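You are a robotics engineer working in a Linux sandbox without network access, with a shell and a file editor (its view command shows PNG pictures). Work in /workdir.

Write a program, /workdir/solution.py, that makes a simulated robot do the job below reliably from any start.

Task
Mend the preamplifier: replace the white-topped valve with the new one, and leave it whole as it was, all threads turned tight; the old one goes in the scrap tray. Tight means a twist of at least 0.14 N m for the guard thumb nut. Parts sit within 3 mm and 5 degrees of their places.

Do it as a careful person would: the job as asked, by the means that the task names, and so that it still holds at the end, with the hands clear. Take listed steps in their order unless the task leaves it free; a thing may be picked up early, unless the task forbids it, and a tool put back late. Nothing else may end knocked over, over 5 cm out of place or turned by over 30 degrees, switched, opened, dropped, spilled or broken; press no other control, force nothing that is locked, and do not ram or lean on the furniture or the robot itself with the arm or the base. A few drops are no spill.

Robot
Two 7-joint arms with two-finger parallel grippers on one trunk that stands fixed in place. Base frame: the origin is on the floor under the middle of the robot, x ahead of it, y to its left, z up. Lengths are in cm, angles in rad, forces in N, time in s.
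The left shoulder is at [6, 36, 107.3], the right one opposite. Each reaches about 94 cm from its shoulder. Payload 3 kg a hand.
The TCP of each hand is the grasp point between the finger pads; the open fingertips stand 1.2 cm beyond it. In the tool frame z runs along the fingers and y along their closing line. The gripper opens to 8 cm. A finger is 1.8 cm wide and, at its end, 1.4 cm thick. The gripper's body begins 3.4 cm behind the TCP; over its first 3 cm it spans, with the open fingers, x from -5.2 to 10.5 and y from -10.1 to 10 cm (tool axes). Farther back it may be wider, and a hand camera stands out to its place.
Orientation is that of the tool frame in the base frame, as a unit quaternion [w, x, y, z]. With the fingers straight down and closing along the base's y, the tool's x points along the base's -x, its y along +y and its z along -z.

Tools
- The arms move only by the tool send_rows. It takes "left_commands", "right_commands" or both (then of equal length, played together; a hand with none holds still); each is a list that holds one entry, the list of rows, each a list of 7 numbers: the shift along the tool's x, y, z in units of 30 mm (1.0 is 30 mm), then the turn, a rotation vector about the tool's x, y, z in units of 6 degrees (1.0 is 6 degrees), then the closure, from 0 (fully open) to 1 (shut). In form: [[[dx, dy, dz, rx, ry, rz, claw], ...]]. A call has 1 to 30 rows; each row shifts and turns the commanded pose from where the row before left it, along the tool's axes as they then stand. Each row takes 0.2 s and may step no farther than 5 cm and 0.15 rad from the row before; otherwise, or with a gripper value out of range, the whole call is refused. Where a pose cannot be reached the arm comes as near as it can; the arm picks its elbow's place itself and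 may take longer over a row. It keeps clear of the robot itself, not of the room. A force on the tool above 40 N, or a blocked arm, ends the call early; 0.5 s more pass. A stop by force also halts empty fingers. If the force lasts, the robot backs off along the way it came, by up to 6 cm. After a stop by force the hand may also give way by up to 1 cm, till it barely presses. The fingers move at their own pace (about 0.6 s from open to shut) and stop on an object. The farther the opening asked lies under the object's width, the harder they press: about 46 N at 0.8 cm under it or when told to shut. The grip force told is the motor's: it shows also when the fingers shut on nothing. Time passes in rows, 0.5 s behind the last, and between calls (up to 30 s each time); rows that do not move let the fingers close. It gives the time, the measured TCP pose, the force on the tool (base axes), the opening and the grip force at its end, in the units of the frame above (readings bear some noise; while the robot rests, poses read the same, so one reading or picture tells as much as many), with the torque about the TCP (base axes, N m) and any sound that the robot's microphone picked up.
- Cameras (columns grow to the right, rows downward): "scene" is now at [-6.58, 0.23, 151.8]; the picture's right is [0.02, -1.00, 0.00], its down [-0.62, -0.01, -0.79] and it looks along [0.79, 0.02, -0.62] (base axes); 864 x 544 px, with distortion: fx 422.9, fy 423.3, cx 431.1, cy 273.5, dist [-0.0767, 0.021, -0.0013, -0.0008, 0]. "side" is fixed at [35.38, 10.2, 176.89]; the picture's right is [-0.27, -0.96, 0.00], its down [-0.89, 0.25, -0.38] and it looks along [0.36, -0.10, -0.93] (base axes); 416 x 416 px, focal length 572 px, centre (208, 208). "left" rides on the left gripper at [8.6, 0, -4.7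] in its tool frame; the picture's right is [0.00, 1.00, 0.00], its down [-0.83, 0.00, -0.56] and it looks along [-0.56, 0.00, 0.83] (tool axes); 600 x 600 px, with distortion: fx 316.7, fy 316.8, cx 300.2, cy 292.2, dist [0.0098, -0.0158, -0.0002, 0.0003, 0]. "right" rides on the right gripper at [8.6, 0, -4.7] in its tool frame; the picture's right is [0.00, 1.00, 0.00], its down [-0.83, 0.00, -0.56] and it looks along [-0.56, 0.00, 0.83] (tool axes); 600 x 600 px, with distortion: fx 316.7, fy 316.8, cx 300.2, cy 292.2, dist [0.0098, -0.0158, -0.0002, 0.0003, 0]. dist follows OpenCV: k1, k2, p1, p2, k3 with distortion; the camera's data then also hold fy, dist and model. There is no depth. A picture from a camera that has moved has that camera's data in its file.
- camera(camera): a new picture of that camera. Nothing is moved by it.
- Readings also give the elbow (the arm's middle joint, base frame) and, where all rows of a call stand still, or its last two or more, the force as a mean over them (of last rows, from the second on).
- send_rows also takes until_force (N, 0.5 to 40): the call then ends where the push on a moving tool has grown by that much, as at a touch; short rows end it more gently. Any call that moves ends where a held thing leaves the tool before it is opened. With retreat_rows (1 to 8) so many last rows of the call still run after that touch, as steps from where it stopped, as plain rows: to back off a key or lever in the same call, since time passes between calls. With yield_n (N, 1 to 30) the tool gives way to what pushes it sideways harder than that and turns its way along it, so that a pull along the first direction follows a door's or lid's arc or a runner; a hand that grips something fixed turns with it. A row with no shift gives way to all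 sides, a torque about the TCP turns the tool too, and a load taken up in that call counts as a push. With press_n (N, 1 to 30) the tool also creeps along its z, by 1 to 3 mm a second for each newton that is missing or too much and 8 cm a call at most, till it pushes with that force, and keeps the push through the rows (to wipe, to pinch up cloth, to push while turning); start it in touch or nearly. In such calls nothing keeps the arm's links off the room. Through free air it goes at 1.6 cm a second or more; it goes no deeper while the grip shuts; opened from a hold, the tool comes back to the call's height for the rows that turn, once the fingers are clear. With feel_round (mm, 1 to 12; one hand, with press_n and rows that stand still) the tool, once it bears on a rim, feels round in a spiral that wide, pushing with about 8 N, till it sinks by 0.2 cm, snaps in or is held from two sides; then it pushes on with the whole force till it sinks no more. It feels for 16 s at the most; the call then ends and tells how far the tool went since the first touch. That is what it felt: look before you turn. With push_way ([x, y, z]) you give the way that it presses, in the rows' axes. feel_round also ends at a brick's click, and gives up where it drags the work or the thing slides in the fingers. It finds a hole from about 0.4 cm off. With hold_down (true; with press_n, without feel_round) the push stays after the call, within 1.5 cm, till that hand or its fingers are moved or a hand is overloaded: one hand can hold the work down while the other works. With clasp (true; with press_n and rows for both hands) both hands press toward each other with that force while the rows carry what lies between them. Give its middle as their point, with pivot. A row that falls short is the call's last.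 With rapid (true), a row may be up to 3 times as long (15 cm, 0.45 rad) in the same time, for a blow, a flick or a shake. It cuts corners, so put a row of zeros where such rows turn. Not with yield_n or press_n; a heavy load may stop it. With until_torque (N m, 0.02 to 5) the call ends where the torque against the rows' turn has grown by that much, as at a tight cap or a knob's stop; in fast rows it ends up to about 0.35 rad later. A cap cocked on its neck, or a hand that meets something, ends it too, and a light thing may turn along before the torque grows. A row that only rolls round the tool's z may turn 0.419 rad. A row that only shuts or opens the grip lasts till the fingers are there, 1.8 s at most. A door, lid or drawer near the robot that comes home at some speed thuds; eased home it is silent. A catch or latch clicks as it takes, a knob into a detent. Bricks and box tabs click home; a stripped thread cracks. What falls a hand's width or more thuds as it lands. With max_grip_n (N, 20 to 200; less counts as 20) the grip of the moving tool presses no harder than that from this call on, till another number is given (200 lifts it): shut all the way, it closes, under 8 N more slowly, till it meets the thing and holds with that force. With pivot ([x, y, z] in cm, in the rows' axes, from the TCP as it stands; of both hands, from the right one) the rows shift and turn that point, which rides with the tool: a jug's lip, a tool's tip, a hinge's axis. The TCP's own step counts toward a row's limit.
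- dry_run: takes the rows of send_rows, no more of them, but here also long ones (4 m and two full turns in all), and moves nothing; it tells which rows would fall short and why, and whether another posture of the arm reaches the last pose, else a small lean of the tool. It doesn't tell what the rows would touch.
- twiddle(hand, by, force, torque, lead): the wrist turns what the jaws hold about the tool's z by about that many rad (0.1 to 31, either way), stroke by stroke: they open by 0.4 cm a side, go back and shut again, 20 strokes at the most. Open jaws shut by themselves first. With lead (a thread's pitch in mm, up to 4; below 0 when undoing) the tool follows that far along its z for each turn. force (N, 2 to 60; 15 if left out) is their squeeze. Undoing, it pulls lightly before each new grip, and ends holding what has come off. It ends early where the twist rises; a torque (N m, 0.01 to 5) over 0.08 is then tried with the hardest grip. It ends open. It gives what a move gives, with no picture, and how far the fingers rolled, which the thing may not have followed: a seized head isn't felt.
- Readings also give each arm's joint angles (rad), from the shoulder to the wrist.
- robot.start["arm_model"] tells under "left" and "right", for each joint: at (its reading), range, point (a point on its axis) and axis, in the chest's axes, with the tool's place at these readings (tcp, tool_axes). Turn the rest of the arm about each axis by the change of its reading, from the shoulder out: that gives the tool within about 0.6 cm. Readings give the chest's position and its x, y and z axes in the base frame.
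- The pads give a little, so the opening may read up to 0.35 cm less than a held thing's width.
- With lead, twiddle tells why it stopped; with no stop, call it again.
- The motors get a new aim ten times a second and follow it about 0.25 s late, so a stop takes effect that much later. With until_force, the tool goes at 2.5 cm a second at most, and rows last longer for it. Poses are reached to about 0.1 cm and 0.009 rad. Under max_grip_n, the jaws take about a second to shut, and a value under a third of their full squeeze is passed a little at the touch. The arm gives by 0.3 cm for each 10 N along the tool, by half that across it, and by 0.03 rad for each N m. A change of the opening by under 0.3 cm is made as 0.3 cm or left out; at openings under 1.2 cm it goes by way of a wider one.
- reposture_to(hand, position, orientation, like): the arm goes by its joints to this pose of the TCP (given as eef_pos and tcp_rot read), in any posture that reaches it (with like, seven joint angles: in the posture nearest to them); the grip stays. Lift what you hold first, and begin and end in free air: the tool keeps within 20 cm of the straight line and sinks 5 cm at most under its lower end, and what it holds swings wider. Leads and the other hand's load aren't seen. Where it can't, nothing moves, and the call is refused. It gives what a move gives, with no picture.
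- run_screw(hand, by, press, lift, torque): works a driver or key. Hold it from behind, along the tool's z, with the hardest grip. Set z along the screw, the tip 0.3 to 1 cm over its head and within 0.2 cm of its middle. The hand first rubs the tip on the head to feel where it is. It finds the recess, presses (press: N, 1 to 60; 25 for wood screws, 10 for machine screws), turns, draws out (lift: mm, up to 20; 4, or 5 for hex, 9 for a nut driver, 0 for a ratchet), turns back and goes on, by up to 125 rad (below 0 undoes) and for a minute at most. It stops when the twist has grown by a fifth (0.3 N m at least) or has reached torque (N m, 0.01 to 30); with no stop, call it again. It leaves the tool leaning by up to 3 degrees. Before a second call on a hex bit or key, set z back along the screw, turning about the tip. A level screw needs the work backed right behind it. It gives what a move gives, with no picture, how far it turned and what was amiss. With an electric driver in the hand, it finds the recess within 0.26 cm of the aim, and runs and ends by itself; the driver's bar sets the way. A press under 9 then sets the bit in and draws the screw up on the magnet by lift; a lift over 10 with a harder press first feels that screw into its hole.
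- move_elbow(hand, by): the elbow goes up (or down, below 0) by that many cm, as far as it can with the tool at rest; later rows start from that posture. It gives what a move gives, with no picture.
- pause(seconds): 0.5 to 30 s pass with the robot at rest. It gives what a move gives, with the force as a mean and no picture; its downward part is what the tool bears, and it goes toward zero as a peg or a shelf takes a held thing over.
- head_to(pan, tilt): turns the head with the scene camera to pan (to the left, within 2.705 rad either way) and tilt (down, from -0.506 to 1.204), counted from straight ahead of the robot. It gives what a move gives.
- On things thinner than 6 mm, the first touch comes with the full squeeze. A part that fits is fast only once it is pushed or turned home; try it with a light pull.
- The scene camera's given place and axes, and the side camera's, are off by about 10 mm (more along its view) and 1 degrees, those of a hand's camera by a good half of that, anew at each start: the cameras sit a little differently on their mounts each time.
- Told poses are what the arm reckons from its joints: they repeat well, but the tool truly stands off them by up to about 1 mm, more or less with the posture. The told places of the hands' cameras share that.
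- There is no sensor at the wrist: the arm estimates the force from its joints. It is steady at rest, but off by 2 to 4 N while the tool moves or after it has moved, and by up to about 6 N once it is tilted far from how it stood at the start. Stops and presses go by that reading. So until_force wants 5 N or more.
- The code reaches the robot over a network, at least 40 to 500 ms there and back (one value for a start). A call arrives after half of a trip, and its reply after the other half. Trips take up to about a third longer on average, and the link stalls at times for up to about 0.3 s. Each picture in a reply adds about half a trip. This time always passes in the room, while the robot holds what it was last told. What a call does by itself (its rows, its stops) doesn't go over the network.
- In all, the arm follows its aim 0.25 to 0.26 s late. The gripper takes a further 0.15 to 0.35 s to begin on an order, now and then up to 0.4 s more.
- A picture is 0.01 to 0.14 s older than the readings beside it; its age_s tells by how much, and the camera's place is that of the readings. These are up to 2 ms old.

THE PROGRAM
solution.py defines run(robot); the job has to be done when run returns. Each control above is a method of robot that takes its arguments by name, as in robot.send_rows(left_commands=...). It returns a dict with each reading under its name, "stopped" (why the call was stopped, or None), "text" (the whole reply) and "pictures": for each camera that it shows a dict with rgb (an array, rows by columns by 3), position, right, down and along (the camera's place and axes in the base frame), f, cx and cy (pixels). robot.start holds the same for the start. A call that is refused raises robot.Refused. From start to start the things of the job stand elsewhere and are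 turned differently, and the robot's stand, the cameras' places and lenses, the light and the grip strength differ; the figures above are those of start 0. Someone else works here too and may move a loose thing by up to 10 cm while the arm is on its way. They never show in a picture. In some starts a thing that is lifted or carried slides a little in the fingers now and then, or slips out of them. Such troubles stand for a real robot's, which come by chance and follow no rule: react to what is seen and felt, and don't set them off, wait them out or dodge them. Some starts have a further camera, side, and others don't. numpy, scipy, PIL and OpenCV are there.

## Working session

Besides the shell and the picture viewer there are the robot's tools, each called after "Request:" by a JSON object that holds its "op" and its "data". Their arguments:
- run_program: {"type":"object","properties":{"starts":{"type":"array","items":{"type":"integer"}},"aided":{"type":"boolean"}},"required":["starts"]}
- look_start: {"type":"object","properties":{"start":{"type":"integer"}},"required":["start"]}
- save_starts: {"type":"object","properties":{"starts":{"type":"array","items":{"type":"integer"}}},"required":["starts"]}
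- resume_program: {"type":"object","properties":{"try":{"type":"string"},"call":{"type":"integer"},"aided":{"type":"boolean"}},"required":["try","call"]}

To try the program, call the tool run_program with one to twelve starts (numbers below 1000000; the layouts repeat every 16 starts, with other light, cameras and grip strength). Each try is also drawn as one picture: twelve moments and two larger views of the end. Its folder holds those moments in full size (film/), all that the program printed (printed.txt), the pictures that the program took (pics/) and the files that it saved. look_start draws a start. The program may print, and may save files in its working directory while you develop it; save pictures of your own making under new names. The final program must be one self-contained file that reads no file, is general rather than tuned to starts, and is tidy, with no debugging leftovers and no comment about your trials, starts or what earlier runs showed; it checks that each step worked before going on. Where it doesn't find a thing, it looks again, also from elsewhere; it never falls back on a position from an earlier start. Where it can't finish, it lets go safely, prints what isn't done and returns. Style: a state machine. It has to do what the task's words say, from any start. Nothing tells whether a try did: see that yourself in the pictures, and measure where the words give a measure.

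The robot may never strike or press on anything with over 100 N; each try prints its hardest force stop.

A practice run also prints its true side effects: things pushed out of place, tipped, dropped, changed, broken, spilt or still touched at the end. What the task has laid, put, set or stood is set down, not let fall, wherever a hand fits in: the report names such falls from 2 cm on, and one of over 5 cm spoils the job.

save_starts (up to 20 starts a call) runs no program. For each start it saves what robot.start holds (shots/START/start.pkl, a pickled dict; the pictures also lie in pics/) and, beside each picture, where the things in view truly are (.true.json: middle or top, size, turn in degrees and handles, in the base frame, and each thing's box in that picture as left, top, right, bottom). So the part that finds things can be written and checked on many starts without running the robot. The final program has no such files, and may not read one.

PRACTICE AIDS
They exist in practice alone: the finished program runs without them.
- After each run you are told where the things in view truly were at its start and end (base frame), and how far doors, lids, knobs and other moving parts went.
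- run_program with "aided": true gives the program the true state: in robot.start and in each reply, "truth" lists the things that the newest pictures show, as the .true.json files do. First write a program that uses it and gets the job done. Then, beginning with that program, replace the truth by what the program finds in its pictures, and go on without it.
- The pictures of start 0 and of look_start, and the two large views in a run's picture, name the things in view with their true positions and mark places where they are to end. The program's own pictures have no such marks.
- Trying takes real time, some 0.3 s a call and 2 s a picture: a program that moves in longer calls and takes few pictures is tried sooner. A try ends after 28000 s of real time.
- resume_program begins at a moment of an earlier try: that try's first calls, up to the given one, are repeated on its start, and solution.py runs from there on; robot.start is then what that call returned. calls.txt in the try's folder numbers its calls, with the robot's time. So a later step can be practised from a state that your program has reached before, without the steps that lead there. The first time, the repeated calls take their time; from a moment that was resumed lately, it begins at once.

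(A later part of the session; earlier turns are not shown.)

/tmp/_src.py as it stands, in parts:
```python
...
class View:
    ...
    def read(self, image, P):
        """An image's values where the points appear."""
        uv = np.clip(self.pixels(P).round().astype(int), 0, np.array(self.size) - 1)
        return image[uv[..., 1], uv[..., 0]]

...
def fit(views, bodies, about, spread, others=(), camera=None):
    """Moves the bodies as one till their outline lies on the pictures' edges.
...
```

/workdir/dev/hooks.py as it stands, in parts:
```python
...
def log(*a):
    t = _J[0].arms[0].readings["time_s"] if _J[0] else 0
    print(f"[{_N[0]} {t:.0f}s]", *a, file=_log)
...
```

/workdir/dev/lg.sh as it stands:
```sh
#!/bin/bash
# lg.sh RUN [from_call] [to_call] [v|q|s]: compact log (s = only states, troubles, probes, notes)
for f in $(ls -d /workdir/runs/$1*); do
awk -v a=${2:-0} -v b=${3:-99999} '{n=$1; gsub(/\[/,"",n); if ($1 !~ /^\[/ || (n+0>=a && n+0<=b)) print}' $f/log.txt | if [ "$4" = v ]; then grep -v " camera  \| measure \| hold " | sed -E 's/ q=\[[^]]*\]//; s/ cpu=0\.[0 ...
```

View /tmp/a.png

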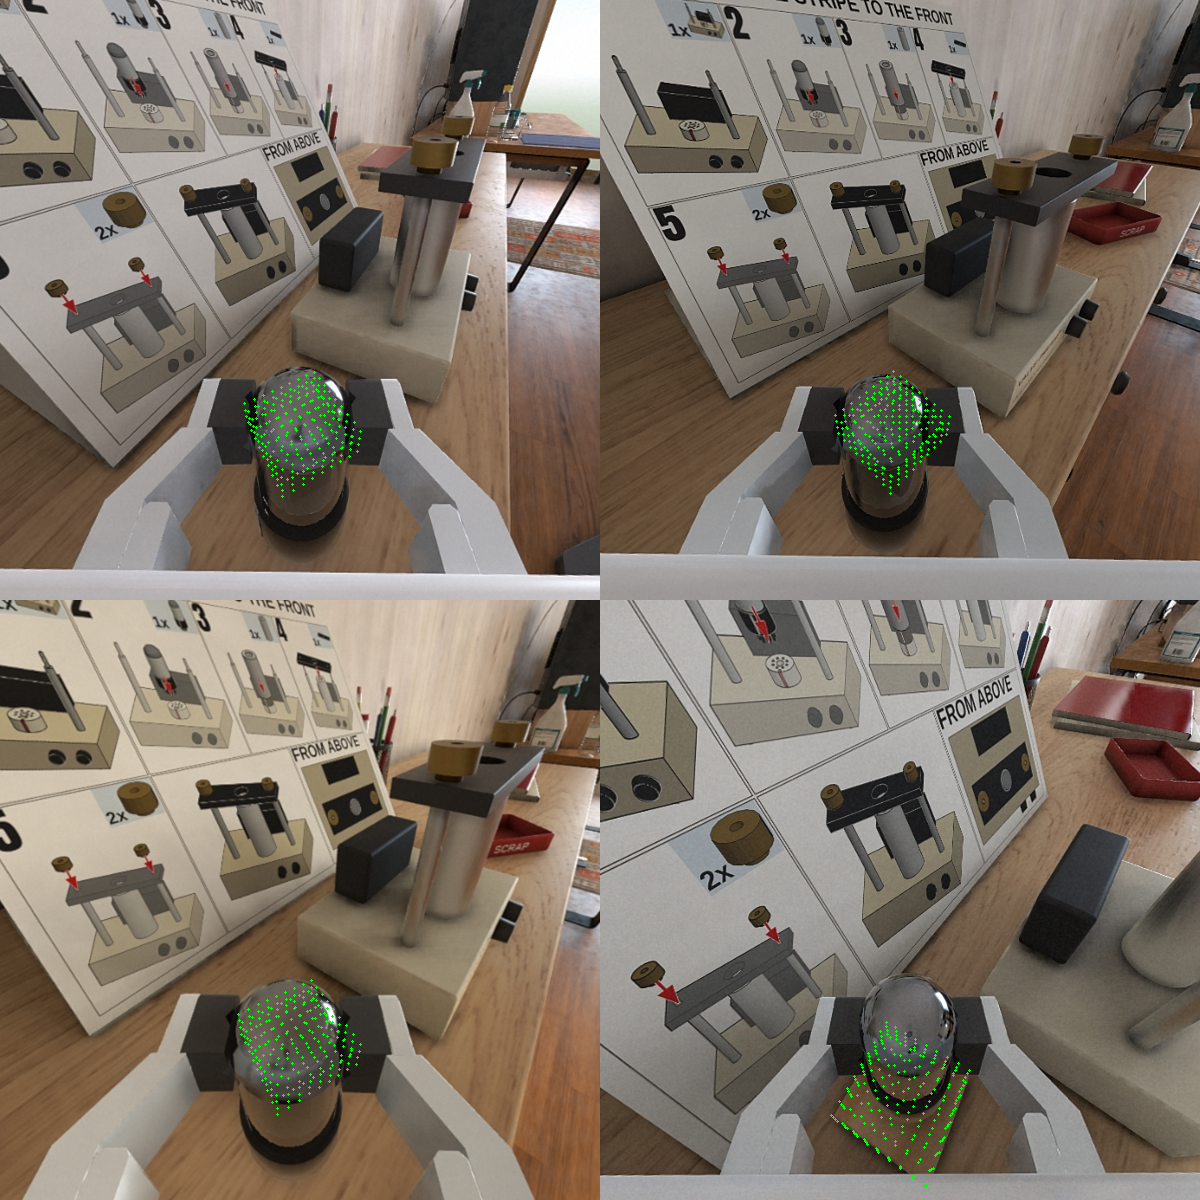

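```bash
cd /workdir && W=230 dev/lg.sh 028_start38 40 111 v | head -75
```

```text
[40 82s] l rows 6 {'until_force': 6.0} p=[70.26 21.2 84.88] yaw=-89.4 lean=18.1 F=[ 0.2 -1.5 1.8] Mz=0.09 gap=0.0
[41 84s] l rows 8 {'until_force': 6.0} p=[70.31 21.32 84.51] yaw=-89.4 lean=18.1 F=[ 0.3 -1.5 1.9] Mz=-0.04 gap=0.0 stopped in row 6: TOUCH
[42 86s] l rows 15 {'press_n': 7, 'push_way': [0.3100013693522964, -0.0012394137572928343, 0.9507353022020584]} p=[68.48 22.17 84.21] yaw=-89.0 lean=18.2 F=[ 1.6 -2.4 -0.3] Mz=-0.03 gap=0.0 stopped in row 10: the force on the tool
[43 88s] l rows 5 p=[68.41 22.11 88.23] yaw=-89.0 lean=18.2 F=[ 0.2 -0.7 0. ] Mz=-0.14 gap=0.0
[44 89s] l rows 1 p=[68.41 22.11 88.23] yaw=-89.0 lean=18.2 F=[ 0.1 -0.8 -0.2] Mz=-0.13 gap=4.96
[45 89s] seek new valve False
[45 89s] STATE STAND_VALVE
[45 89s] TROUBLE STAND_VALVE: not to be found: the new valve
[46 93s] l rows 15 p=[58.2 32.29 99.73] yaw=-0.0 lean=9.9 F=[ 0.4 -2.1 0.1] Mz=-0.02 gap=4.96
[48 95s] l rows 8 p=[ 47.95 36.01 118.34] yaw=-0.1 lean=0.6 F=[-0.4 -1.8 0.3] Mz=-0.14 gap=4.96
[49 98s] r rows 10 p=[ 58.21 -13.24 99.74] yaw=-0.4 lean=9.8 F=[-0.2 1.7 0.5] Mz=-0.10 gap=7.99
[50 98s] seek new valve True [66.39 21.15 81.54] ERR [-0.15 0.12 -0.14] yaw 172.6/80.0 tilt 92.4/93
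[50 98s] STATE STAND_VALVE
[50 98s] choose new valve None
[50 98s] choose new valve None
[50 98s] choose new valve None
[50 98s] choose new valve None
[51 112s] l rows 1 p=[ 47.97 35.97 118.3 ] yaw=-0.1 lean=0.5 F=[-0.4 -2. 0.3] Mz=-0.11 gap=0.0 cpu=12.8
[52 114s] r rows 10 p=[ 48.07 -36.01 118.36] yaw=-0.0 lean=0.1 F=[-0.8 1. 0.5] Mz=-0.13 gap=7.99
[53 118s] l rows 17 p=[68.67 21.12 87.01] yaw=-89.7 lean=18.1 F=[0.4 0. 0.1] Mz=-0.11 gap=0.0
[55 120s] l rows 2 p=[68.89 21.15 87.15] yaw=-89.7 lean=18.2 F=[ 0.3 -0.5 0.3] Mz=-0.22 gap=0.0
[56 121s] l rows 6 {'until_force': 6.0} p=[68.89 21.12 84.9 ] yaw=-89.9 lean=18.2 F=[ 0. -1.5 0.6] Mz=-0.01 gap=0.0
[57 123s] l rows 8 {'until_force': 6.0} p=[68.77 21.12 84.47] yaw=-89.4 lean=17.7 F=[ 0.1 -1.9 1. ] Mz=0.08 gap=0.0 stopped in row 6: TOUCH
[58 127s] l rows 15 {'press_n': 7, 'push_way': [0.30316619553932844, -0.005249847370729754, 0.9529232377189644]} p=[72.24 21.16 84.13] yaw=-89.6 lean=18.0 F=[-1.7 -0.2 7.5] Mz=-0.12 gap=0.0
[59 128s] l rows 5 p=[72.26 21.13 87.92] yaw=-89.5 lean=17.8 F=[ 1.3 -1.2 0.7] Mz=-0.03 gap=0.0
[60 129s] l rows 1 p=[72.28 21.13 87.81] yaw=-89.5 lean=17.8 F=[ 0.9 -1.6 1.1] Mz=-0.06 gap=5.0
[61 129s] seek new valve True [70.04 19.55 81.54] ERR [ 0.03 -0.12 -0.14] yaw 179.1/86.0 tilt 92.4/93
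[61 129s] STATE STAND_VALVE
[61 129s] choose new valve None
[61 129s] choose new valve None
[61 129s] choose new valve None
[61 129s] choose new valve None
[61 129s] TROUBLE STAND_VALVE: the new valve can't be reached
[62 150s] l rows 16 p=[58.1 32.32 99.81] yaw=0.2 lean=10.2 F=[ 0.9 -1.1 -0.6] Mz=-0.06 gap=5.0 cpu=17.2
[64 153s] l rows 8 p=[ 48.1 35.89 118.32] yaw=-0.1 lean=0.4 F=[ 0. -0.3 0.7] Mz=-0.03 gap=5.0
[65 155s] r rows 10 p=[ 58.3 -13.17 99.78] yaw=-0.4 lean=9.9 F=[-1.3 -0.4 0.8] Mz=-0.08 gap=7.99
[66 155s] STATE STAND_VALVE
[66 155s] choose new valve None
[66 155s] choose new valve None
[66 155s] choose new valve None
[66 155s] choose new valve None
[66 155s] TROUBLE STAND_VALVE: the new valve can't be reached
[67 175s] r rows 10 p=[ 47.91 -35.95 118.38] yaw=0.2 lean=0.5 F=[-0.8 0.4 0.9] Mz=-0.04 gap=7.99 cpu=17.3
[68 178s] l rows 8 p=[58.1 32.33 99.73] yaw=0.1 lean=10.0 F=[-1. -0.9 0. ] Mz=-0.24 gap=5.0
[70 180s] l rows 8 p=[ 47.96 36.02 118.35] yaw=0.0 lean=0.4 F=[ 0.7 -1.8 0.7] Mz=-0.16 gap=5.0
[71 183s] r rows 10 p=[ 58.28 -13.26 99.66] yaw=-0.6 lean=9.5 F=[-0.9 -0.7 0.7] Mz=-0.04 gap=7.99
[72 183s] STATE STAND_VALVE
[72 183s] choose new valve None
[72 183s] choose new valve None
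[72 183s] choose new valve None
[72 183s] choose new valve None
[72 183s] TROUBLE STAND_VALVE: the new valve can't be reached
[73 202s] r rows 10 p=[ 47.94 -36.07 118.2 ] yaw=0.3 lean=0.4 F=[-0.8 1.1 0.3] Mz=-0.12 gap=7.99 cpu=16.5
[74 204s] l rows 8 p=[58.05 32.44 99.64] yaw=0.0 lean=9.6 F=[ 1.6 -1. 0.5] Mz=-0.29 gap=5.0
[76 206s] l rows 8 p=[ 47.88 36.02 118.27] yaw=0.2 lean=0.3 F=[ 1.5 0.4 -0.3] Mz=-0.14 gap=5.0
[77 209s] r rows 10 p=[ 58.37 -13.17 99.65] yaw=-0.4 lean=9.7 F=[-1. 0.4 0.7] Mz=0.04 gap=7.99
[78 209s] STATE STAND_VALVE
[78 209s] choose new valve None
[78 209s] choose new valve None
[78 209s] choose new valve None
[78 209s] choose new valve None
[78 209s] TROUBLE STAND_VALVE: the new valve can't be reached
[79 228s] r rows 10 p=[ 47.88 -36.12 118.24] yaw=0.1 lean=0.7 F=[-0.3 0.1 0. ] Mz=-0.01 gap=7.99 cpu=16.4
[80 230s] r reposture_to p=[ 48.01 -36. 118.31] yaw=0.1 lean=0.2 F=[-0.5 0.1 1. ] Mz=0.01 gap=7.99
[81 232s] l rows 8 p=[58.13 32.16 99.76] yaw=0.1 lean=10.0 F=[-0.6 -2. -1. ] Mz=-0.18 gap=5.0
[83 234s] l rows 8 p=[ 48.01 36.09 118.28] yaw=-0.0 lean=0.3 F=[ 0. -0.6 0.3] Mz=-0.20 gap=5.0
[84 237s] r rows 10 p=[ 58.4 -13.23 99.8 ] yaw=-0.1 lean=10.3 F=[-0.8 0.2 0.5] Mz=-0.12 gap=7.99
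[85 237s] STATE STAND_VALVE
[85 237s] choose new valve None
[85 237s] choose new valve None
[85 237s] choose new valve None
[85 237s] choose new valve None
[85 237s] TROUBLE STAND_VALVE: the new valve can't be reached
[86 255s] r rows 10 p=[ 47.87 -35.93 118.42] yaw=-0.3 lean=0.3 F=[-0.2 1.1 0.1] Mz=-0.15 gap=7.99 cpu=15.8
[87 258s] l rows 8 p=[58.16 32.26 99.71] yaw=0.1 lean=9.9 F=[-0.4 -1.5 -1.4] Mz=-0.08 gap=5.0
```

```bash
cd /workdir && W=230 dev/lg.sh 028_start42 40 114 v | head -75
```

```text
[40 74s] l rows 7 {'until_force': 6.0} p=[66.49 25.02 82.19] yaw=54.8 lean=22.9 F=[-0.1 -0.8 1.6] Mz=-0.50 gap=3.58
[42 75s] l rows 1 p=[66.49 25.04 82.18] yaw=54.8 lean=22.9 F=[ 0.1 -1. 1.6] Mz=-0.52 gap=2.66
[43 78s] l rows 10 p=[66.48 25.13 84.58] yaw=54.8 lean=22.9 F=[-2.2 -1.7 1.8] Mz=-0.18 gap=2.46
[44 79s] l rows 2 p=[66.51 25.03 85.18] yaw=54.8 lean=22.9 F=[-2.1 -2.1 -1. ] Mz=-0.18 gap=2.46
[46 86s] l rows 9 p=[69.78 32.82 86.15] yaw=8.9 lean=22.9 F=[ 0.6 -0.7 -1.3] Mz=-0.30 gap=2.46 cpu=5.1
[48 89s] l rows 8 {'until_force': 6.0} p=[69.8 32.81 83.28] yaw=9.1 lean=22.7 F=[-0.9 -1.7 -0.6] Mz=-0.35 gap=2.45 stopped in row 8: TOUCH
[49 90s] l rows 4 {'until_force': 6.0} p=[69.78 32.8 83.28] yaw=9.1 lean=22.6 F=[-0.1 -1.9 0. ] Mz=-0.34 gap=2.45 stopped in row 4: TOUCH
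[49 90s] TROUBLE STAND_VALVE: the left hand met something on its way
[50 91s] l rows 4 p=[69.78 32.75 86.09] yaw=9.1 lean=22.6 F=[-1.9 -2.8 0.7] Mz=-0.33 gap=2.45
[51 93s] l rows 7 p=[58.1 32.34 99.82] yaw=0.1 lean=9.5 F=[-0.7 -2.2 -1.5] Mz=-0.08 gap=2.47
[53 96s] l rows 8 p=[ 47.89 35.9 118.3 ] yaw=0.0 lean=0.5 F=[-1.3 -0.7 1.1] Mz=-0.20 gap=2.46
[54 98s] r rows 10 p=[ 58.28 -13.24 99.92] yaw=-0.3 lean=9.9 F=[-0.4 0.3 1. ] Mz=-0.15 gap=8.0
[55 98s] STATE STAND_VALVE
[56 107s] r rows 10 p=[ 47.95 -36.04 118.28] yaw=-0.0 lean=0.3 F=[-2. 2. -0.5] Mz=-0.10 gap=8.0 cpu=6.3
[57 110s] l rows 13 p=[69.65 35.06 86.07] yaw=-1.8 lean=23.1 F=[-1.1 -1.6 0.4] Mz=-0.37 gap=2.44
[59 113s] l rows 8 {'until_force': 6.0} p=[69.77 35. 83.3 ] yaw=-1.8 lean=23.1 F=[-0.7 -0.9 2.5] Mz=-0.30 gap=2.44 stopped in row 8: TOUCH
[60 114s] l rows 4 {'until_force': 6.0} p=[69.77 35.02 83.3 ] yaw=-1.8 lean=23.1 F=[-0.8 -0.9 2.8] Mz=-0.30 gap=2.44 stopped in row 4: TOUCH
[60 114s] TROUBLE STAND_VALVE: the left hand met something on its way
[61 115s] l rows 4 p=[69.67 35.06 86.01] yaw=-1.8 lean=23.1 F=[-0.9 -1.8 0.5] Mz=-0.30 gap=2.44
[62 118s] l rows 7 p=[58.11 32.49 99.8 ] yaw=0.1 lean=9.8 F=[-1.2 0.9 0.4] Mz=-0.08 gap=2.4
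[64 120s] l rows 8 p=[ 47.84 35.87 118.35] yaw=-0.2 lean=0.3 F=[ 0.2 -0.6 1.8] Mz=-0.31 gap=2.4
[65 122s] r rows 10 p=[ 58.31 -13.03 99.84] yaw=-0.2 lean=9.8 F=[-2.8 0.6 -0.3] Mz=0.00 gap=8.0
[66 122s] STATE STAND_VALVE
[67 131s] r rows 10 p=[ 47.84 -36.08 118.35] yaw=-0.1 lean=0.3 F=[ 0.3 -0.1 0.1] Mz=-0.09 gap=8.0 cpu=6.1
[68 134s] l rows 13 p=[69.8 35.22 86.15] yaw=-1.5 lean=22.7 F=[0.1 0.7 2.6] Mz=-0.16 gap=2.39
[70 137s] l rows 8 {'until_force': 6.0} p=[69.75 35.14 83.37] yaw=-2.2 lean=22.8 F=[-1. -0.8 2.2] Mz=-0.17 gap=2.39 stopped in row 8: TOUCH
[71 138s] l rows 4 {'until_force': 6.0} p=[69.76 35.14 83.37] yaw=-2.2 lean=22.8 F=[-1.1 -0.9 2.7] Mz=-0.17 gap=2.39 stopped in row 3: TOUCH
[71 138s] TROUBLE STAND_VALVE: the left hand met something on its way
[72 139s] l rows 4 p=[69.78 35.23 86.1 ] yaw=-2.2 lean=22.9 F=[ 0.3 -0.4 -0.5] Mz=-0.32 gap=2.39
[73 141s] l rows 7 p=[57.96 32.33 99.85] yaw=-0.0 lean=9.8 F=[-3.5 -0.7 0.6] Mz=-0.19 gap=2.39
[75 144s] l rows 8 p=[ 47.98 36. 118.19] yaw=-0.0 lean=0.4 F=[-2.8 -0.6 1.2] Mz=-0.34 gap=2.39
[76 146s] r rows 10 p=[ 58.18 -13.01 99.9 ] yaw=-0.4 lean=10.0 F=[-1.5 2.3 0.7] Mz=-0.11 gap=8.0
[77 146s] STATE STAND_VALVE
[78 156s] r rows 10 p=[ 48. -36.07 118.28] yaw=0.2 lean=0.2 F=[-0.8 -0.3 -0.4] Mz=-0.02 gap=8.0 cpu=6.4
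[79 159s] l rows 13 p=[69.8 35.16 86.21] yaw=-1.8 lean=22.6 F=[-1.7 -2.1 -0.2] Mz=-0.44 gap=2.38
[81 162s] l rows 8 {'until_force': 6.0} p=[69.81 35.09 83.38] yaw=-1.4 lean=22.9 F=[-0.8 -1. 3.5] Mz=-0.53 gap=2.38 stopped in row 8: TOUCH
[82 163s] l rows 4 {'until_force': 6.0} p=[69.82 35.09 83.38] yaw=-1.4 lean=22.9 F=[-0.7 -1.1 3.7] Mz=-0.53 gap=2.38 stopped in row 3: TOUCH
[82 163s] TROUBLE STAND_VALVE: the left hand met something on its way
[83 164s] l rows 4 p=[69.75 35.16 86.22] yaw=-1.4 lean=22.9 F=[ 1. -0.2 0.9] Mz=-0.30 gap=2.38
[84 166s] l rows 7 p=[57.97 32.36 99.79] yaw=-0.1 lean=9.8 F=[-1.4 -0.6 1.2] Mz=-0.23 gap=2.38
[86 168s] l rows 8 p=[ 47.97 36.08 118.21] yaw=-0.1 lean=0.4 F=[ 0.2 -0.9 -0.8] Mz=-0.15 gap=2.38
[87 171s] r rows 10 p=[ 58.13 -13.12 99.84] yaw=-0.1 lean=10.0 F=[-2.2 1.2 0.5] Mz=0.03 gap=8.0
[88 171s] STATE STAND_VALVE
[89 180s] r rows 10 p=[ 47.94 -35.97 118.34] yaw=-0.1 lean=0.2 F=[-1.3 1.7 -0.8] Mz=-0.07 gap=8.0 cpu=6.5
[90 183s] NOTE stopped in row 11: the held thing left the tool
[90 183s] l rows 13 p=[67.46 35.23 89.6 ] yaw=-1.4 lean=20.6 F=[-0.8 -0.4 1.6] Mz=-0.20 gap=0.0 stopped in row 11: the held thing left the tool
[90 183s] TROUBLE STAND_VALVE: the left arm was stopped: stopped in row 11 (left hand): the held thing left the tool; the commanded pose is now the measured one
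[91 184s] l rows 1 p=[67.45 35.25 89.62] yaw=-1.4 lean=20.6 F=[-0.8 -0.8 0.8] Mz=-0.15 gap=3.9
[92 186s] l rows 4 p=[66.27 35.2 94.19] yaw=-0.2 lean=0.2 F=[-1. -0.2 1. ] Mz=-0.21 gap=3.9
[94 189s] l rows 12 p=[68.26 38.08 94.11] yaw=-70.0 lean=0.3 F=[-1.7 0.7 2.2] Mz=-0.13 gap=3.9
[95 189s] look_below new valve -> None [([74.8, 32.0, 81.5], 59.0, 93)]
[95 189s] seek new valve True [77.79 29.26 81.63] ERR [-0.08 -0.03 -0.04] yaw -41.5/59.0 tilt 92.4/93
[95 189s] STATE STAND_VALVE
[95 189s] choose new valve None
[95 189s] choose new valve None
[95 189s] choose new valve ('left', array([-0.51, -0.02, 7.33]), array([ 0.76, 0.03, -0.64]))
[96 194s] l rows 1 p=[68.26 38.08 94.09] yaw=-70.0 lean=0.3 F=[-1.8 0.1 2. ] Mz=-0.11 gap=3.6 cpu=4.4
[97 202s] l rows 30 p=[70.2 34.49 86.7 ] yaw=126.5 lean=40.9 F=[-2.4 -0.7 -0.4] Mz=0.19 gap=3.6 cpu=1.3
[98 204s] l rows 4 p=[72.45 34.22 84.93] yaw=133.9 lean=42.6 F=[-2.1 -1.5 1.8] Mz=-0.01 gap=3.6
[100 205s] l rows 2 p=[72.44 34.32 84.83] yaw=135.3 lean=43.0 F=[-0.6 -2.9 1.3] Mz=0.05 gap=3.6
[101 207s] l rows 7 {'until_force': 6.0} p=[72.43 34.31 81.87] yaw=135.6 lean=42.7 F=[-1.5 -1.2 0.3] Mz=0.10 gap=3.6
[103 208s] l rows 1 p=[72.44 34.31 81.87] yaw=135.1 lean=42.7 F=[-1.6 -1.2 0.7] Mz=0.13 gap=2.69
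[104 211s] l rows 10 p=[72.4 34.35 84.26] yaw=135.1 lean=42.7 F=[-0.9 1.3 0.3] Mz=-0.14 gap=2.69
[105 212s] l rows 2 p=[72.4 34.33 84.84] yaw=135.2 lean=42.6 F=[-1.3 1.1 -0.9] Mz=-0.15 gap=2.69
[107 220s] l rows 16 p=[69. 40.66 85.91] yaw=-132.6 lean=42.6 F=[-1.5 -0.3 -1. ] Mz=0.16 gap=2.68 cpu=4.7
[109 222s] l rows 8 {'until_force': 6.0} p=[69.11 40.78 82.61] yaw=-132.7 lean=42.7 F=[-1.1 1. -0.6] Mz=-0.09 gap=2.68
[110 225s] l rows 10 {'until_force': 6.0} p=[69.07 40.77 81.88] yaw=-132.6 lean=43.0 F=[-0.1 1.4 0. ] Mz=0.00 gap=2.68 stopped in row 8: TOUCH
[110 225s] let go new valve [74.21 45.96 81.68] [74.21 45.96 81.63]
[111 226s] l rows 1 p=[69.07 40.76 81.9 ] yaw=-132.0 lean=42.9 F=[-1.3 1.6 -0.3] Mz=-0.05 gap=3.58
[112 228s] l rows 5 p=[69.04 40.73 85.86] yaw=-132.1 lean=42.9 F=[-0.1 -0.4 0.6] Mz=-0.02 gap=3.58
[112 228s] STATE STAND_VALVE
[112 228s] choose new valve ('left', array([-0.2 , 0. , 5.94]), array([ 0.98, 0. , -0.21]))
[113 229s] l rows 1 p=[69.04 40.72 85.85] yaw=-132.0 lean=42.9 F=[-0.1 -0.4 0.5] Mz=-0.02 gap=4.58
[113 229s] TROUBLE STAND_VALVE: the left arm has no free way
[113 229s] TROUBLE STAND_VALVE: the left arm has no free way
```

```bash
cd /workdir && W=250 dev/lg.sh 028_start42 30 64 | grep -v "preamp\|tray" | head -30; echo; W=230 dev/lg.sh 028_start38 30 46 q | grep -v "camera" | sed -E 's/ q=\[[^]]*\]//' | tail -12;  grep "^\[42 " runs/028_start38/log.txt | cut -c200-500
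```

```text
[34 48s] calibrated n=7 amp [71.03 10.18 79.86] -0.03 fix [-0.11 -0.31 -0.15] [-0.16 -0.13 0.04] ERR [-0.07 0.18 -0.16] yaw -0.0/-90.0 tilt 0.0/0
[34 48s] calibrated n=7 amp [71.02 10.18 79.91] -0.04 fix [-0.1 -0.28 -0.2 ] [-0.16 -0.14 0.03] ERR [-0.08 0.18 -0.11] yaw -0.0/-90.0 tilt 0.0/0
[34 48s] calibrated n=9 amp [71.03 10. 79.91] -0.05 fix [ 0.11 0.07 -0.82] [-0.46 -0.05 -0.35] ERR [-0.07 0. -0.11] yaw -0.0/-90.0 tilt 0.0/0
[34 48s] seek holder True [72.64 25.08 79.91] ERR [-0.06 -0.02 -0.09] yaw 32.9/-57.0 tilt 0.0/0
[34 48s] seek new valve True [70.16 29.38 81.63] ERR [ 0. -0.02 -0.04] yaw 51.3/-55.0 tilt 92.4/93
[34 48s] STATE STAND_VALVE
[34 48s] choose new valve None
[34 48s] choose new valve None
[34 48s] choose new valve ('left', array([-0.76, -0.06, 5.55]), array([0.9 , 0.07, 0.42]))
[38 71s] measure new valve sup=0.48 d=[-0.18 0.06 0. ] ERR [-0.1 -0.03 -0.04] yaw 52.8/-55.0 tilt 92.4/93
[41 74s] measure new valve sup=0.43 d=[0.04 0.02 0. ] ERR [-0.08 0.01 -0.04] yaw 52.4/-55.0 tilt 92.4/93
[45 79s] hold new valve sup=0.22 move=[-0.15 0. -0.14] -0.2 belief ERR [ 0.33 -0. -1. ] yaw 95.4/-51.0 tilt 92.2/93 fit ERR [ 0.18 -0. -1.15] yaw 93.1/-51.0 tilt 92.4/93
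[47 86s] hold new valve sup=0.31 move=[-0.06 -0. -0.41] -1.7 belief ERR [ 0.28 -0.05 -1. ] yaw 4.9/-103.0 tilt 92.5/93 fit ERR [ 0.22 -0.05 -1.46] yaw 7.4/-103.0 tilt 94.2/93
[47 86s] measure holder sup=0.76 d=[ 0.02 -0.05 0. ] ERR [-0.04 -0.06 -0.09] yaw 32.9/-57.0 tilt 0.0/0
[49 90s] TROUBLE STAND_VALVE: the left hand met something on its way
[52 93s] hold new valve sup=0.35 move=[-0.06 0. -0.12] -0.4 belief ERR [ 0.34 -0.07 -1. ] yaw 6.9/-162.0 tilt 124.4/125 fit ERR [ 0.28 -0.07 -1.13] yaw 6.8/-162.0 tilt 124.8/125
[55 98s] measure holder sup=0.81 d=[-0.01 0.04 0. ] 
[55 98s] STATE STAND_VALVE
[58 110s] hold new valve sup=0.39 move=[-0.11 0. -0.37] -1.3 belief ERR [ 0.31 -0.08 -1. ] yaw -3.7/-107.0 tilt 92.3/92 fit ERR [ 0.2 -0.08 -1.41] yaw -2.2/-107.0 tilt 93.5/92
[58 110s] measure holder sup=0.88 d=[-0. -0.05 0. ] ERR [-0.05 -0.08 -0.09] yaw 33.1/-57.0 tilt 0.0/0
[60 114s] TROUBLE STAND_VALVE: the left hand met something on its way
[63 118s] hold new valve sup=0.55 move=[-0.08 -0. -0.35] -1.4 belief ERR [ 0.31 -0.13 -1.08] yaw 6.5/-167.0 tilt 124.6/125 fit ERR [ 0.23 -0.13 -1.47] yaw 6.3/-167.0 tilt 126.0/125

[38 79s]   measure holder sup=0.58 d=[ 0.05 -0.06  0.  ] at [73.1  26.25 79.81] 58.32 ERR [ 0.   -0.05 -0.19] yaw 58.3/-122.0 tilt 0.0/0
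[38 79s]   measure new valve sup=0.69 d=[ 0.01 -0.05  0.  ] at [67.96 21.6  81.54] 163.37 ERR [-0.01  0.03 -0.14] yaw 163.4/56.0 tilt 92.4/93
[39 80s]     l send_rows 2  p=[70.26 21.22 87.17] yaw=-89.4 lean=18.1 F=[-0.8 -1.2  1. ] Mz=0.02 gap=0.0 cpu=0.1
[40 82s]     l send_rows 6 {'until_force': 6.0} p=[70.26 21.2  84.88] yaw=-89.4 lean=18.1 F=[ 0.2 -1.5  1.8] Mz=0.09 gap=0.0 cpu=0.0
[41 84s]     l send_rows 8 {'until_force': 6.0} p=[70.31 21.32 84.51] yaw=-89.4 lean=18.1 F=[ 0.3 -1.5  1.9] Mz=-0.04 gap=0.0 cpu=0.0 stopped in row 6: TOUCH
[42 86s]     l send_rows 15 {'press_n': 7, 'push_way': [0.3100013693522964, -0.0012394137572928343, 0.9507353022020584]} p=[68.48 22.17 84.21] yaw=-89.0 lean=18.2 F=[ 1.6 -2.4 -0.3] Mz=-0.03 gap=0.0 q=[-0.15  0.6   0.34  1.91  0.2
[43 88s]     l send_rows 5  p=[68.41 22.11 88.23] yaw=-89.0 lean=18.2 F=[ 0.2 -0.7  0. ] Mz=-0.14 gap=0.0 cpu=0.0
[44 89s]     l send_rows 1  p=[68.41 22.11 88.23] yaw=-89.0 lean=18.2 F=[ 0.1 -0.8 -0.2] Mz=-0.13 gap=4.96 cpu=0.0
[45 89s]   seek new valve False
[45 89s] STATE STAND_VALVE
[45 89s] TROUBLE STAND_VALVE: not to be found: the new valve
[46 93s]     l send_rows 15  p=[58.2  32.29 99.73] yaw=-0.0 lean=9.9 F=[ 0.4 -2.1  0.1] Mz=-0.02 gap=4.96 cpu=0.2
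q=[-0.15  0.6   0.34  1.91  0.22  0.62 -1.6 ] cpu=0.0 stopped in row 10: the force on the tool passed its limit at 40 N (the readings are from after the stop)
```

```bash
cd /workdir && W=230 dev/lg.sh 028_start40 90 260 | grep -v "measure preamp\|measure scrap\|measure holder" | head -90
```

```text
[90 356s] measure right nut sup=0.83 d=[ 0.02 -0.02 0. ] ERR [-0. -0.1 0.08] yaw 0.2/-90.0 tilt 0.0/0
[92 358s] measure right nut sup=0.79 d=[0.01 0.04 0. ] ERR [ 0. -0.06 0.08] yaw 0.2/-90.0 tilt 0.0/0
[100 564s] hold right nut sup=0.86 move=[0.06 0. 0.07] 0.5 belief ERR [-0.07 -0.02 -0.09] yaw 39.3/120.0 tilt 0.6/1 fit ERR [-0. -0.02 -0.02] yaw 39.3/120.0 tilt 1.0/1
[102 569s] hold right nut sup=0.70 move=[0.07 0. 0.32] 0.8 belief ERR [-0.09 0.02 -0.35] yaw -5.4/76.0 tilt 0.4/0 fit ERR [-0.01 0.02 -0.03] yaw -5.4/76.0 tilt 0.4/0
[102 569s] measure left nut sup=0.71 d=[-0.05 -0.09 0. ] ERR [-0.04 -0.11 0.08] yaw -145.5/122.0 tilt 0.0/0
[106 576s] TROUBLE UNDO_NUTS: the right nut does not come down to its place
[109 580s] hold right nut sup=0.44 move=[0.14 0. 0.24] 0.2 belief ERR [-0.03 0. -0.32] yaw -45.7/36.0 tilt 9.9/9 fit ERR [ 0.11 0. -0.08] yaw -45.6/36.0 tilt 9.7/9
[112 585s] measure left nut sup=0.89 d=[-0.08 0.02 0. ] ERR [-0.12 -0.09 0.08] yaw -145.5/122.0 tilt 0.0/0
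[112 585s] STATE UNDO_NUTS
[115 594s] hold right nut sup=0.64 move=[ 0.12 -0. 0.27] 0.6 belief ERR [-0.06 -0.05 -0.35] yaw -44.9/36.0 tilt 0.1/1 fit ERR [ 0.07 -0.05 -0.08] yaw -44.9/36.0 tilt 0.6/1
[115 594s] measure left nut sup=0.83 d=[ 0.11 -0.02 0. ] ERR [-0.01 -0.11 0.08] yaw -145.5/122.0 tilt 0.0/0
[117 598s] let go right nut [74.34 47.06 80.31] [74.34 47.06 80.03]
[119 601s] STATE LIFT_PLATE
[119 601s] choose guard plate ('left', array([0. , 0. , 1.35]), array([ 0., 0., -1.]))
[122 606s] measure guard plate sup=0.68 d=[-0. 0.02 -0. ] ERR [-0.12 -0.09 0.04] yaw 0.1/-90.0 tilt 0.0/0
[124 608s] measure guard plate sup=0.67 d=[0.03 0.03 0. ] ERR [-0.09 -0.06 0.04] yaw -0.1/-90.0 tilt 0.0/0
[128 615s] hold guard plate sup=0.45 move=[-0.06 0. 0.07] -0.8 belief ERR [-0.05 0.02 -0.04] yaw 0.2/-90.0 tilt 0.1/0 fit ERR [-0.12 0.02 0.03] yaw 0.2/-90.0 tilt 0.8/0
[130 621s] hold guard plate sup=0.41 move=[ 0.03 -0. 0.14] -0.4 belief ERR [-0.05 -0.02 -0.11] yaw 90.0/0.0 tilt 0.1/0 fit ERR [-0.03 -0.02 0.03] yaw 90.0/0.0 tilt 0.3/0
[132 626s] let go guard plate [76.36 59.07 80.06] [76.36 59.07 80.03]
[134 628s] STATE LIFT_SHIELD
[134 628s] choose shield ('left', array([0., 0., 8.]), array([ 0., 0., -1.]))
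[137 635s] measure shield sup=0.82 d=[0.02 0. 0. ] ERR [-0.05 -0.11 0.01] yaw -0.0/-90.0 tilt 0.0/0
[139 638s] measure shield sup=0.77 d=[-0.01 -0.02 0. ] ERR [-0.06 -0.13 0.01] yaw -0.0/-90.0 tilt 0.0/0
[141 642s] NOTE heard: pop
[143 645s] hold shield sup=0.73 move=[-0.05 0. 0.03] 0.1 belief ERR [ 0.1 -0.05 -0.11] yaw 0.3/-90.0 tilt 0.2/0 fit ERR [ 0.06 -0.05 -0.08] yaw 0.3/-90.0 tilt 0.2/0
[145 650s] hold shield sup=0.74 move=[-0.06 -0. -0.04] -0.3 belief ERR [ 0.05 -0.02 -0.04] yaw 0.2/-90.0 tilt 0.1/0 fit ERR [-0.02 -0.02 -0.08] yaw 0.2/-90.0 tilt 0.3/0
[147 654s] TROUBLE LIFT_SHIELD: the left hand met something on its way
[150 659s] hold shield sup=0.15 move=[-0.01 0. 0.09] -0.6 belief ERR [-0.23 -0.02 -1.66] yaw -60.0/-143.0 tilt 10.5/10 fit ERR [-0.28 -0.02 -1.57] yaw -60.0/-143.0 tilt 11.1/10
[153 665s] measure guard plate sup=0.80 d=[-0.25 -0.12 -0. ] ERR [-0.19 -0.15 0.02] yaw 90.3/0.0 tilt 0.0/0
[153 665s] measure right nut sup=0.84 d=[-0.25 -0.13 0. ] ERR [-0.21 -0.07 0.08] yaw -44.8/36.0 tilt 0.0/0
[153 665s] STATE LIFT_SHIELD
[156 674s] hold shield sup=0.23 move=[ 0.16 0. -0. ] 0.7 belief ERR [-0.14 -0.05 -1.65] yaw -15.6/-100.0 tilt 0.1/0 fit ERR [ 0.07 -0.05 -1.65] yaw -15.6/-100.0 tilt 0.8/0
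[158 678s] TROUBLE LIFT_SHIELD: the left hand met something on its way
[161 683s] hold shield sup=0.13 move=[0.11 0. 0.3 ] -1.8 belief ERR [-0.21 0.03 -1.67] yaw -59.8/-143.0 tilt 9.9/10 fit ERR [-0.22 0.03 -1.37] yaw -59.9/-143.0 tilt 11.7/10
[164 689s] measure guard plate sup=0.80 d=[-0.04 0.03 0. ] ERR [-0.23 -0.13 0.02] yaw 90.3/0.0 tilt 0.0/0
[164 689s] measure right nut sup=0.88 d=[0.01 0.01 0. ] ERR [-0.2 -0.06 0.08] yaw -44.8/36.0 tilt 0.0/0
[164 689s] STATE LIFT_SHIELD
[167 698s] hold shield sup=0.25 move=[ 0.03 0. -0.07] 1.0 belief ERR [-0.18 0.04 -1.63] yaw -15.3/-99.0 tilt 0.3/0 fit ERR [-0.08 0.04 -1.7 ] yaw -15.3/-99.0 tilt 0.7/0
[169 702s] TROUBLE LIFT_SHIELD: the left hand met something on its way
[172 707s] hold shield sup=0.16 move=[-0.04 0. 0.09] -0.4 belief ERR [-0.21 0.04 -1.65] yaw -60.3/-144.0 tilt 10.0/10 fit ERR [-0.27 0.04 -1.56] yaw -60.3/-144.0 tilt 10.5/10
[175 713s] measure guard plate sup=0.80 d=[0.04 0.02 0. ] ERR [-0.2 -0.11 0.02] yaw 90.3/0.0 tilt 0.0/0
[175 713s] measure right nut sup=0.89 d=[0.02 0.01 0. ] ERR [-0.18 -0.05 0.08] yaw -44.8/36.0 tilt 0.0/0
[175 713s] STATE LIFT_SHIELD
[177 720s] NOTE stopped in row 10: the held thing left the tool
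[177 720s] TROUBLE LIFT_SHIELD: the left arm was stopped: stopped in row 10 (left hand): the held thing left the tool; the commanded pose is now the measured one
[178 721s] NOTE heard: thud
[182 726s] look_below shield -> None [([41.1, 48.6, 2.0], -146.0, 90)]
[182 726s] measure left nut sup=0.91 d=[-0.16 0. 0. ] ERR [-0.18 -0.11 0.08] yaw -145.5/122.0 tilt 0.0/0
[182 726s] measure right nut sup=0.92 d=[0. 0.01 0. ] ERR [-0.18 -0.04 0.08] yaw -44.8/36.0 tilt 0.0/0
[182 726s] seek shield False
[182 726s] seek shield False
[187 739s] measure left nut sup=0.84 d=[-0.02 -0.01 0. ] ERR [-0.19 -0.11 0.08] yaw -145.5/122.0 tilt 0.0/0
[187 739s] measure right nut sup=0.86 d=[-0.01 -0.01 0. ] ERR [-0.19 -0.05 0.08] yaw -44.8/36.0 tilt 0.0/0
[187 739s] seek shield False
[187 739s] seek shield False
[194 755s] measure guard plate sup=0.85 d=[ 0.07 0.01 -0. ] ERR [-0.13 -0.1 0.02] yaw 88.8/0.0 tilt 0.0/0
[194 755s] measure left nut sup=0.80 d=[0.01 0.05 0. ] ERR [-0.18 -0.07 0.08] yaw -145.5/122.0 tilt 0.0/0
[194 755s] measure right nut sup=0.75 d=[0. 0. 0.] ERR [-0.19 -0.05 0.08] yaw -44.8/36.0 tilt 0.0/0
[194 755s] seek shield False
[194 755s] seek shield False
[194 755s] STATE LIFT_SHIELD
[194 755s] TROUBLE LIFT_SHIELD: not to be found: the shield
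[199 768s] look_below shield -> None [([41.1, 48.6, 2.0], -146.0, 90)]
[199 768s] measure left nut sup=0.92 d=[-0.02 -0.01 0. ] ERR [-0.2 -0.07 0.08] yaw -145.5/122.0 tilt 0.0/0
[199 768s] measure right nut sup=0.95 d=[0. 0.04 0. ] ERR [-0.18 -0.01 0.08] yaw -44.8/36.0 tilt 0.0/0
[199 768s] seek shield False
[199 768s] seek shield False
[204 780s] measure left nut sup=0.83 d=[-0.01 -0.01 0. ] ERR [-0.2 -0.09 0.08] yaw -145.5/122.0 tilt 0.0/0
[204 780s] measure right nut sup=0.87 d=[ 0. -0.01 0. ] ERR [-0.18 -0.02 0.08] yaw -44.8/36.0 tilt 0.0/0
[204 780s] seek shield False
[204 780s] seek shield False
[210 795s] measure guard plate sup=0.75 d=[0.14 0.05 0. ] ERR [ 0.01 -0.05 0.02] yaw 88.5/0.0 tilt 0.0/0
[210 795s] measure left nut sup=0.78 d=[0. 0.04 0. ] ERR [-0.2 -0.05 0.08] yaw -145.5/122.0 tilt 0.0/0
[210 795s] measure right nut sup=0.75 d=[ 0. -0. 0.] ERR [-0.18 -0.03 0.08] yaw -44.8/36.0 tilt 0.0/0
[210 795s] seek shield False
[210 795s] seek shield False
[210 795s] STATE LIFT_SHIELD
[210 795s] TROUBLE LIFT_SHIELD: not to be found: the shield
[215 807s] look_below shield -> None [([41.1, 48.6, 2.0], -146.0, 90)]
[215 807s] measure left nut sup=0.91 d=[-0. -0.06 0. ] ERR [-0.21 -0.1 0.08] yaw -145.5/122.0 tilt 0.0/0
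[215 807s] measure right nut sup=0.97 d=[-0. -0. 0.] ERR [-0.18 -0.03 0.08] yaw -44.8/36.0 tilt 0.0/0
[215 807s] seek shield False
[215 807s] seek shield False
[220 820s] measure left nut sup=0.87 d=[-0.01 -0.01 0. ] ERR [-0.22 -0.11 0.08] yaw -145.5/122.0 tilt 0.0/0
[220 820s] measure right nut sup=0.94 d=[-0. -0.01 0. ] ERR [-0.18 -0.04 0.08] yaw -44.8/36.0 tilt 0.0/0
[220 820s] seek shield False
[220 820s] seek shield False
[226 835s] measure guard plate sup=0.81 d=[-0.04 0. 0. ] ERR [-0.03 -0.05 0.02] yaw 88.9/0.0 tilt 0.0/0
[226 835s] measure left nut sup=0.82 d=[-0. 0.06 0. ] ERR [-0.22 -0.05 0.08] yaw -145.5/122.0 tilt 0.0/0
[226 835s] measure right nut sup=0.80 d=[ 0. -0. 0.] ERR [-0.18 -0.04 0.08] yaw -44.8/36.0 tilt 0.0/0
```

```bash
cd /workdir && cat > dev/slides.py <<'E'
import sys,glob,re,numpy as np
for d in sorted(sum((glob.glob(f"/workdir/runs/{r}*") for r in sys.argv[1:]),[])):
    last={}; out=[]; n=0
    try: L=open(d+"/log.txt").read().split("\n")
    except: continue
    for l in L:
        m=re.match(r"\[(\d+) \d+s\]\s+hold (.*?) sup=([\d.]+) move=\[(.*?)\] (\S+) belief ERR \[(.*?)\] yaw \S+ tilt ([\d.]+)/(\d+)",l)
        if "let go" in l or "choose" in l: last={}
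        if "left the tool" in l and "NOTE" in l: out.append(f"LEFT@{l.split()[0][1:]}")
        if "heard: thud" in l and "NOTE" in l: out.append(f"THUD@{l.split()[0][1:]}")
        if m:
            n+=1; e=np.array(m[6].split(),float); t=float(m[7])-float(m[8]); p=last.get(m[2],(np.zeros(3),0))
            if np.abs(e-p[0]).max()>0.27 or abs(t-p[1])>3: out.append(f"{m[2]}@{m[1]} {e} tilt{t:+.0f} fit[{' '.join(m[4].split())}] sup{m[3]}")
            last[m[2]]=e,t
    print(d.split("/")[-1],n," | ".join(out))
E
python dev/slides.py 02[1-8] | cut -c1-420
```

```text
021_start5 4 
022_start3 11 
023_start3 2 
024_start3 4 
025_start3 8 
026_start3 9 guard plate@231 [-0.37  0.04  0.03] tilt+0 fit[0.44 -0. -0.19] sup0.66
027_start0 28 
027_start3 24 
028_start32 26 old valve@147 [ 0.06  0.08 -0.26] tilt+0 fit[-0.16 -0. 0.27] sup0.54
028_start33 24 
028_start34 26 
028_start35 24 
028_start36 24 
028_start37 24 
028_start38 0 
028_start39 14 left nut@156 [ 0.05 -0.02  0.05] tilt-2 fit[-0.15 -0. 0.] sup0.85
028_start40 25 new valve@47 [ 0.24 -0.   -0.23] tilt-4 fit[-0.26 0. 0.07] sup0.33 | shield@150 [-0.23 -0.02 -1.66] tilt+0 fit[-0.01 0. 0.09] sup0.15 | LEFT@177 | THUD@178
028_start41 13 new valve@66 [ 0.03  0.02 -0.07] tilt+4 fit[-0.09 0. 0.33] sup0.39 | new valve@72 [-0.07  0.03 -0.11] tilt-4 fit[-0.02 -0. 0.18] sup0.31 | new valve@74 [-0.02 -0.04 -0.08] tilt+4 fit[-0.06 0. 0.09] sup0.37 | new valve@80 [-0.06  0.05 -0.07] tilt-3 fit[-0.09 0. 0.03] sup0.51 | new valve@82 [ 0.11 -0.04 -0.28] tilt+6 fit[0. 0. 0.14] sup0.29 | new valve@88 [ 0.08  0.03 -0.28] tilt-6 fit[-0.05 -0. 0.13] su
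028_start42 11 new valve@45 [ 0.33 -0.   -1.  ] tilt-1 fit[-0.15 0. -0.14] sup0.22 | LEFT@90
028_start43 26 
```

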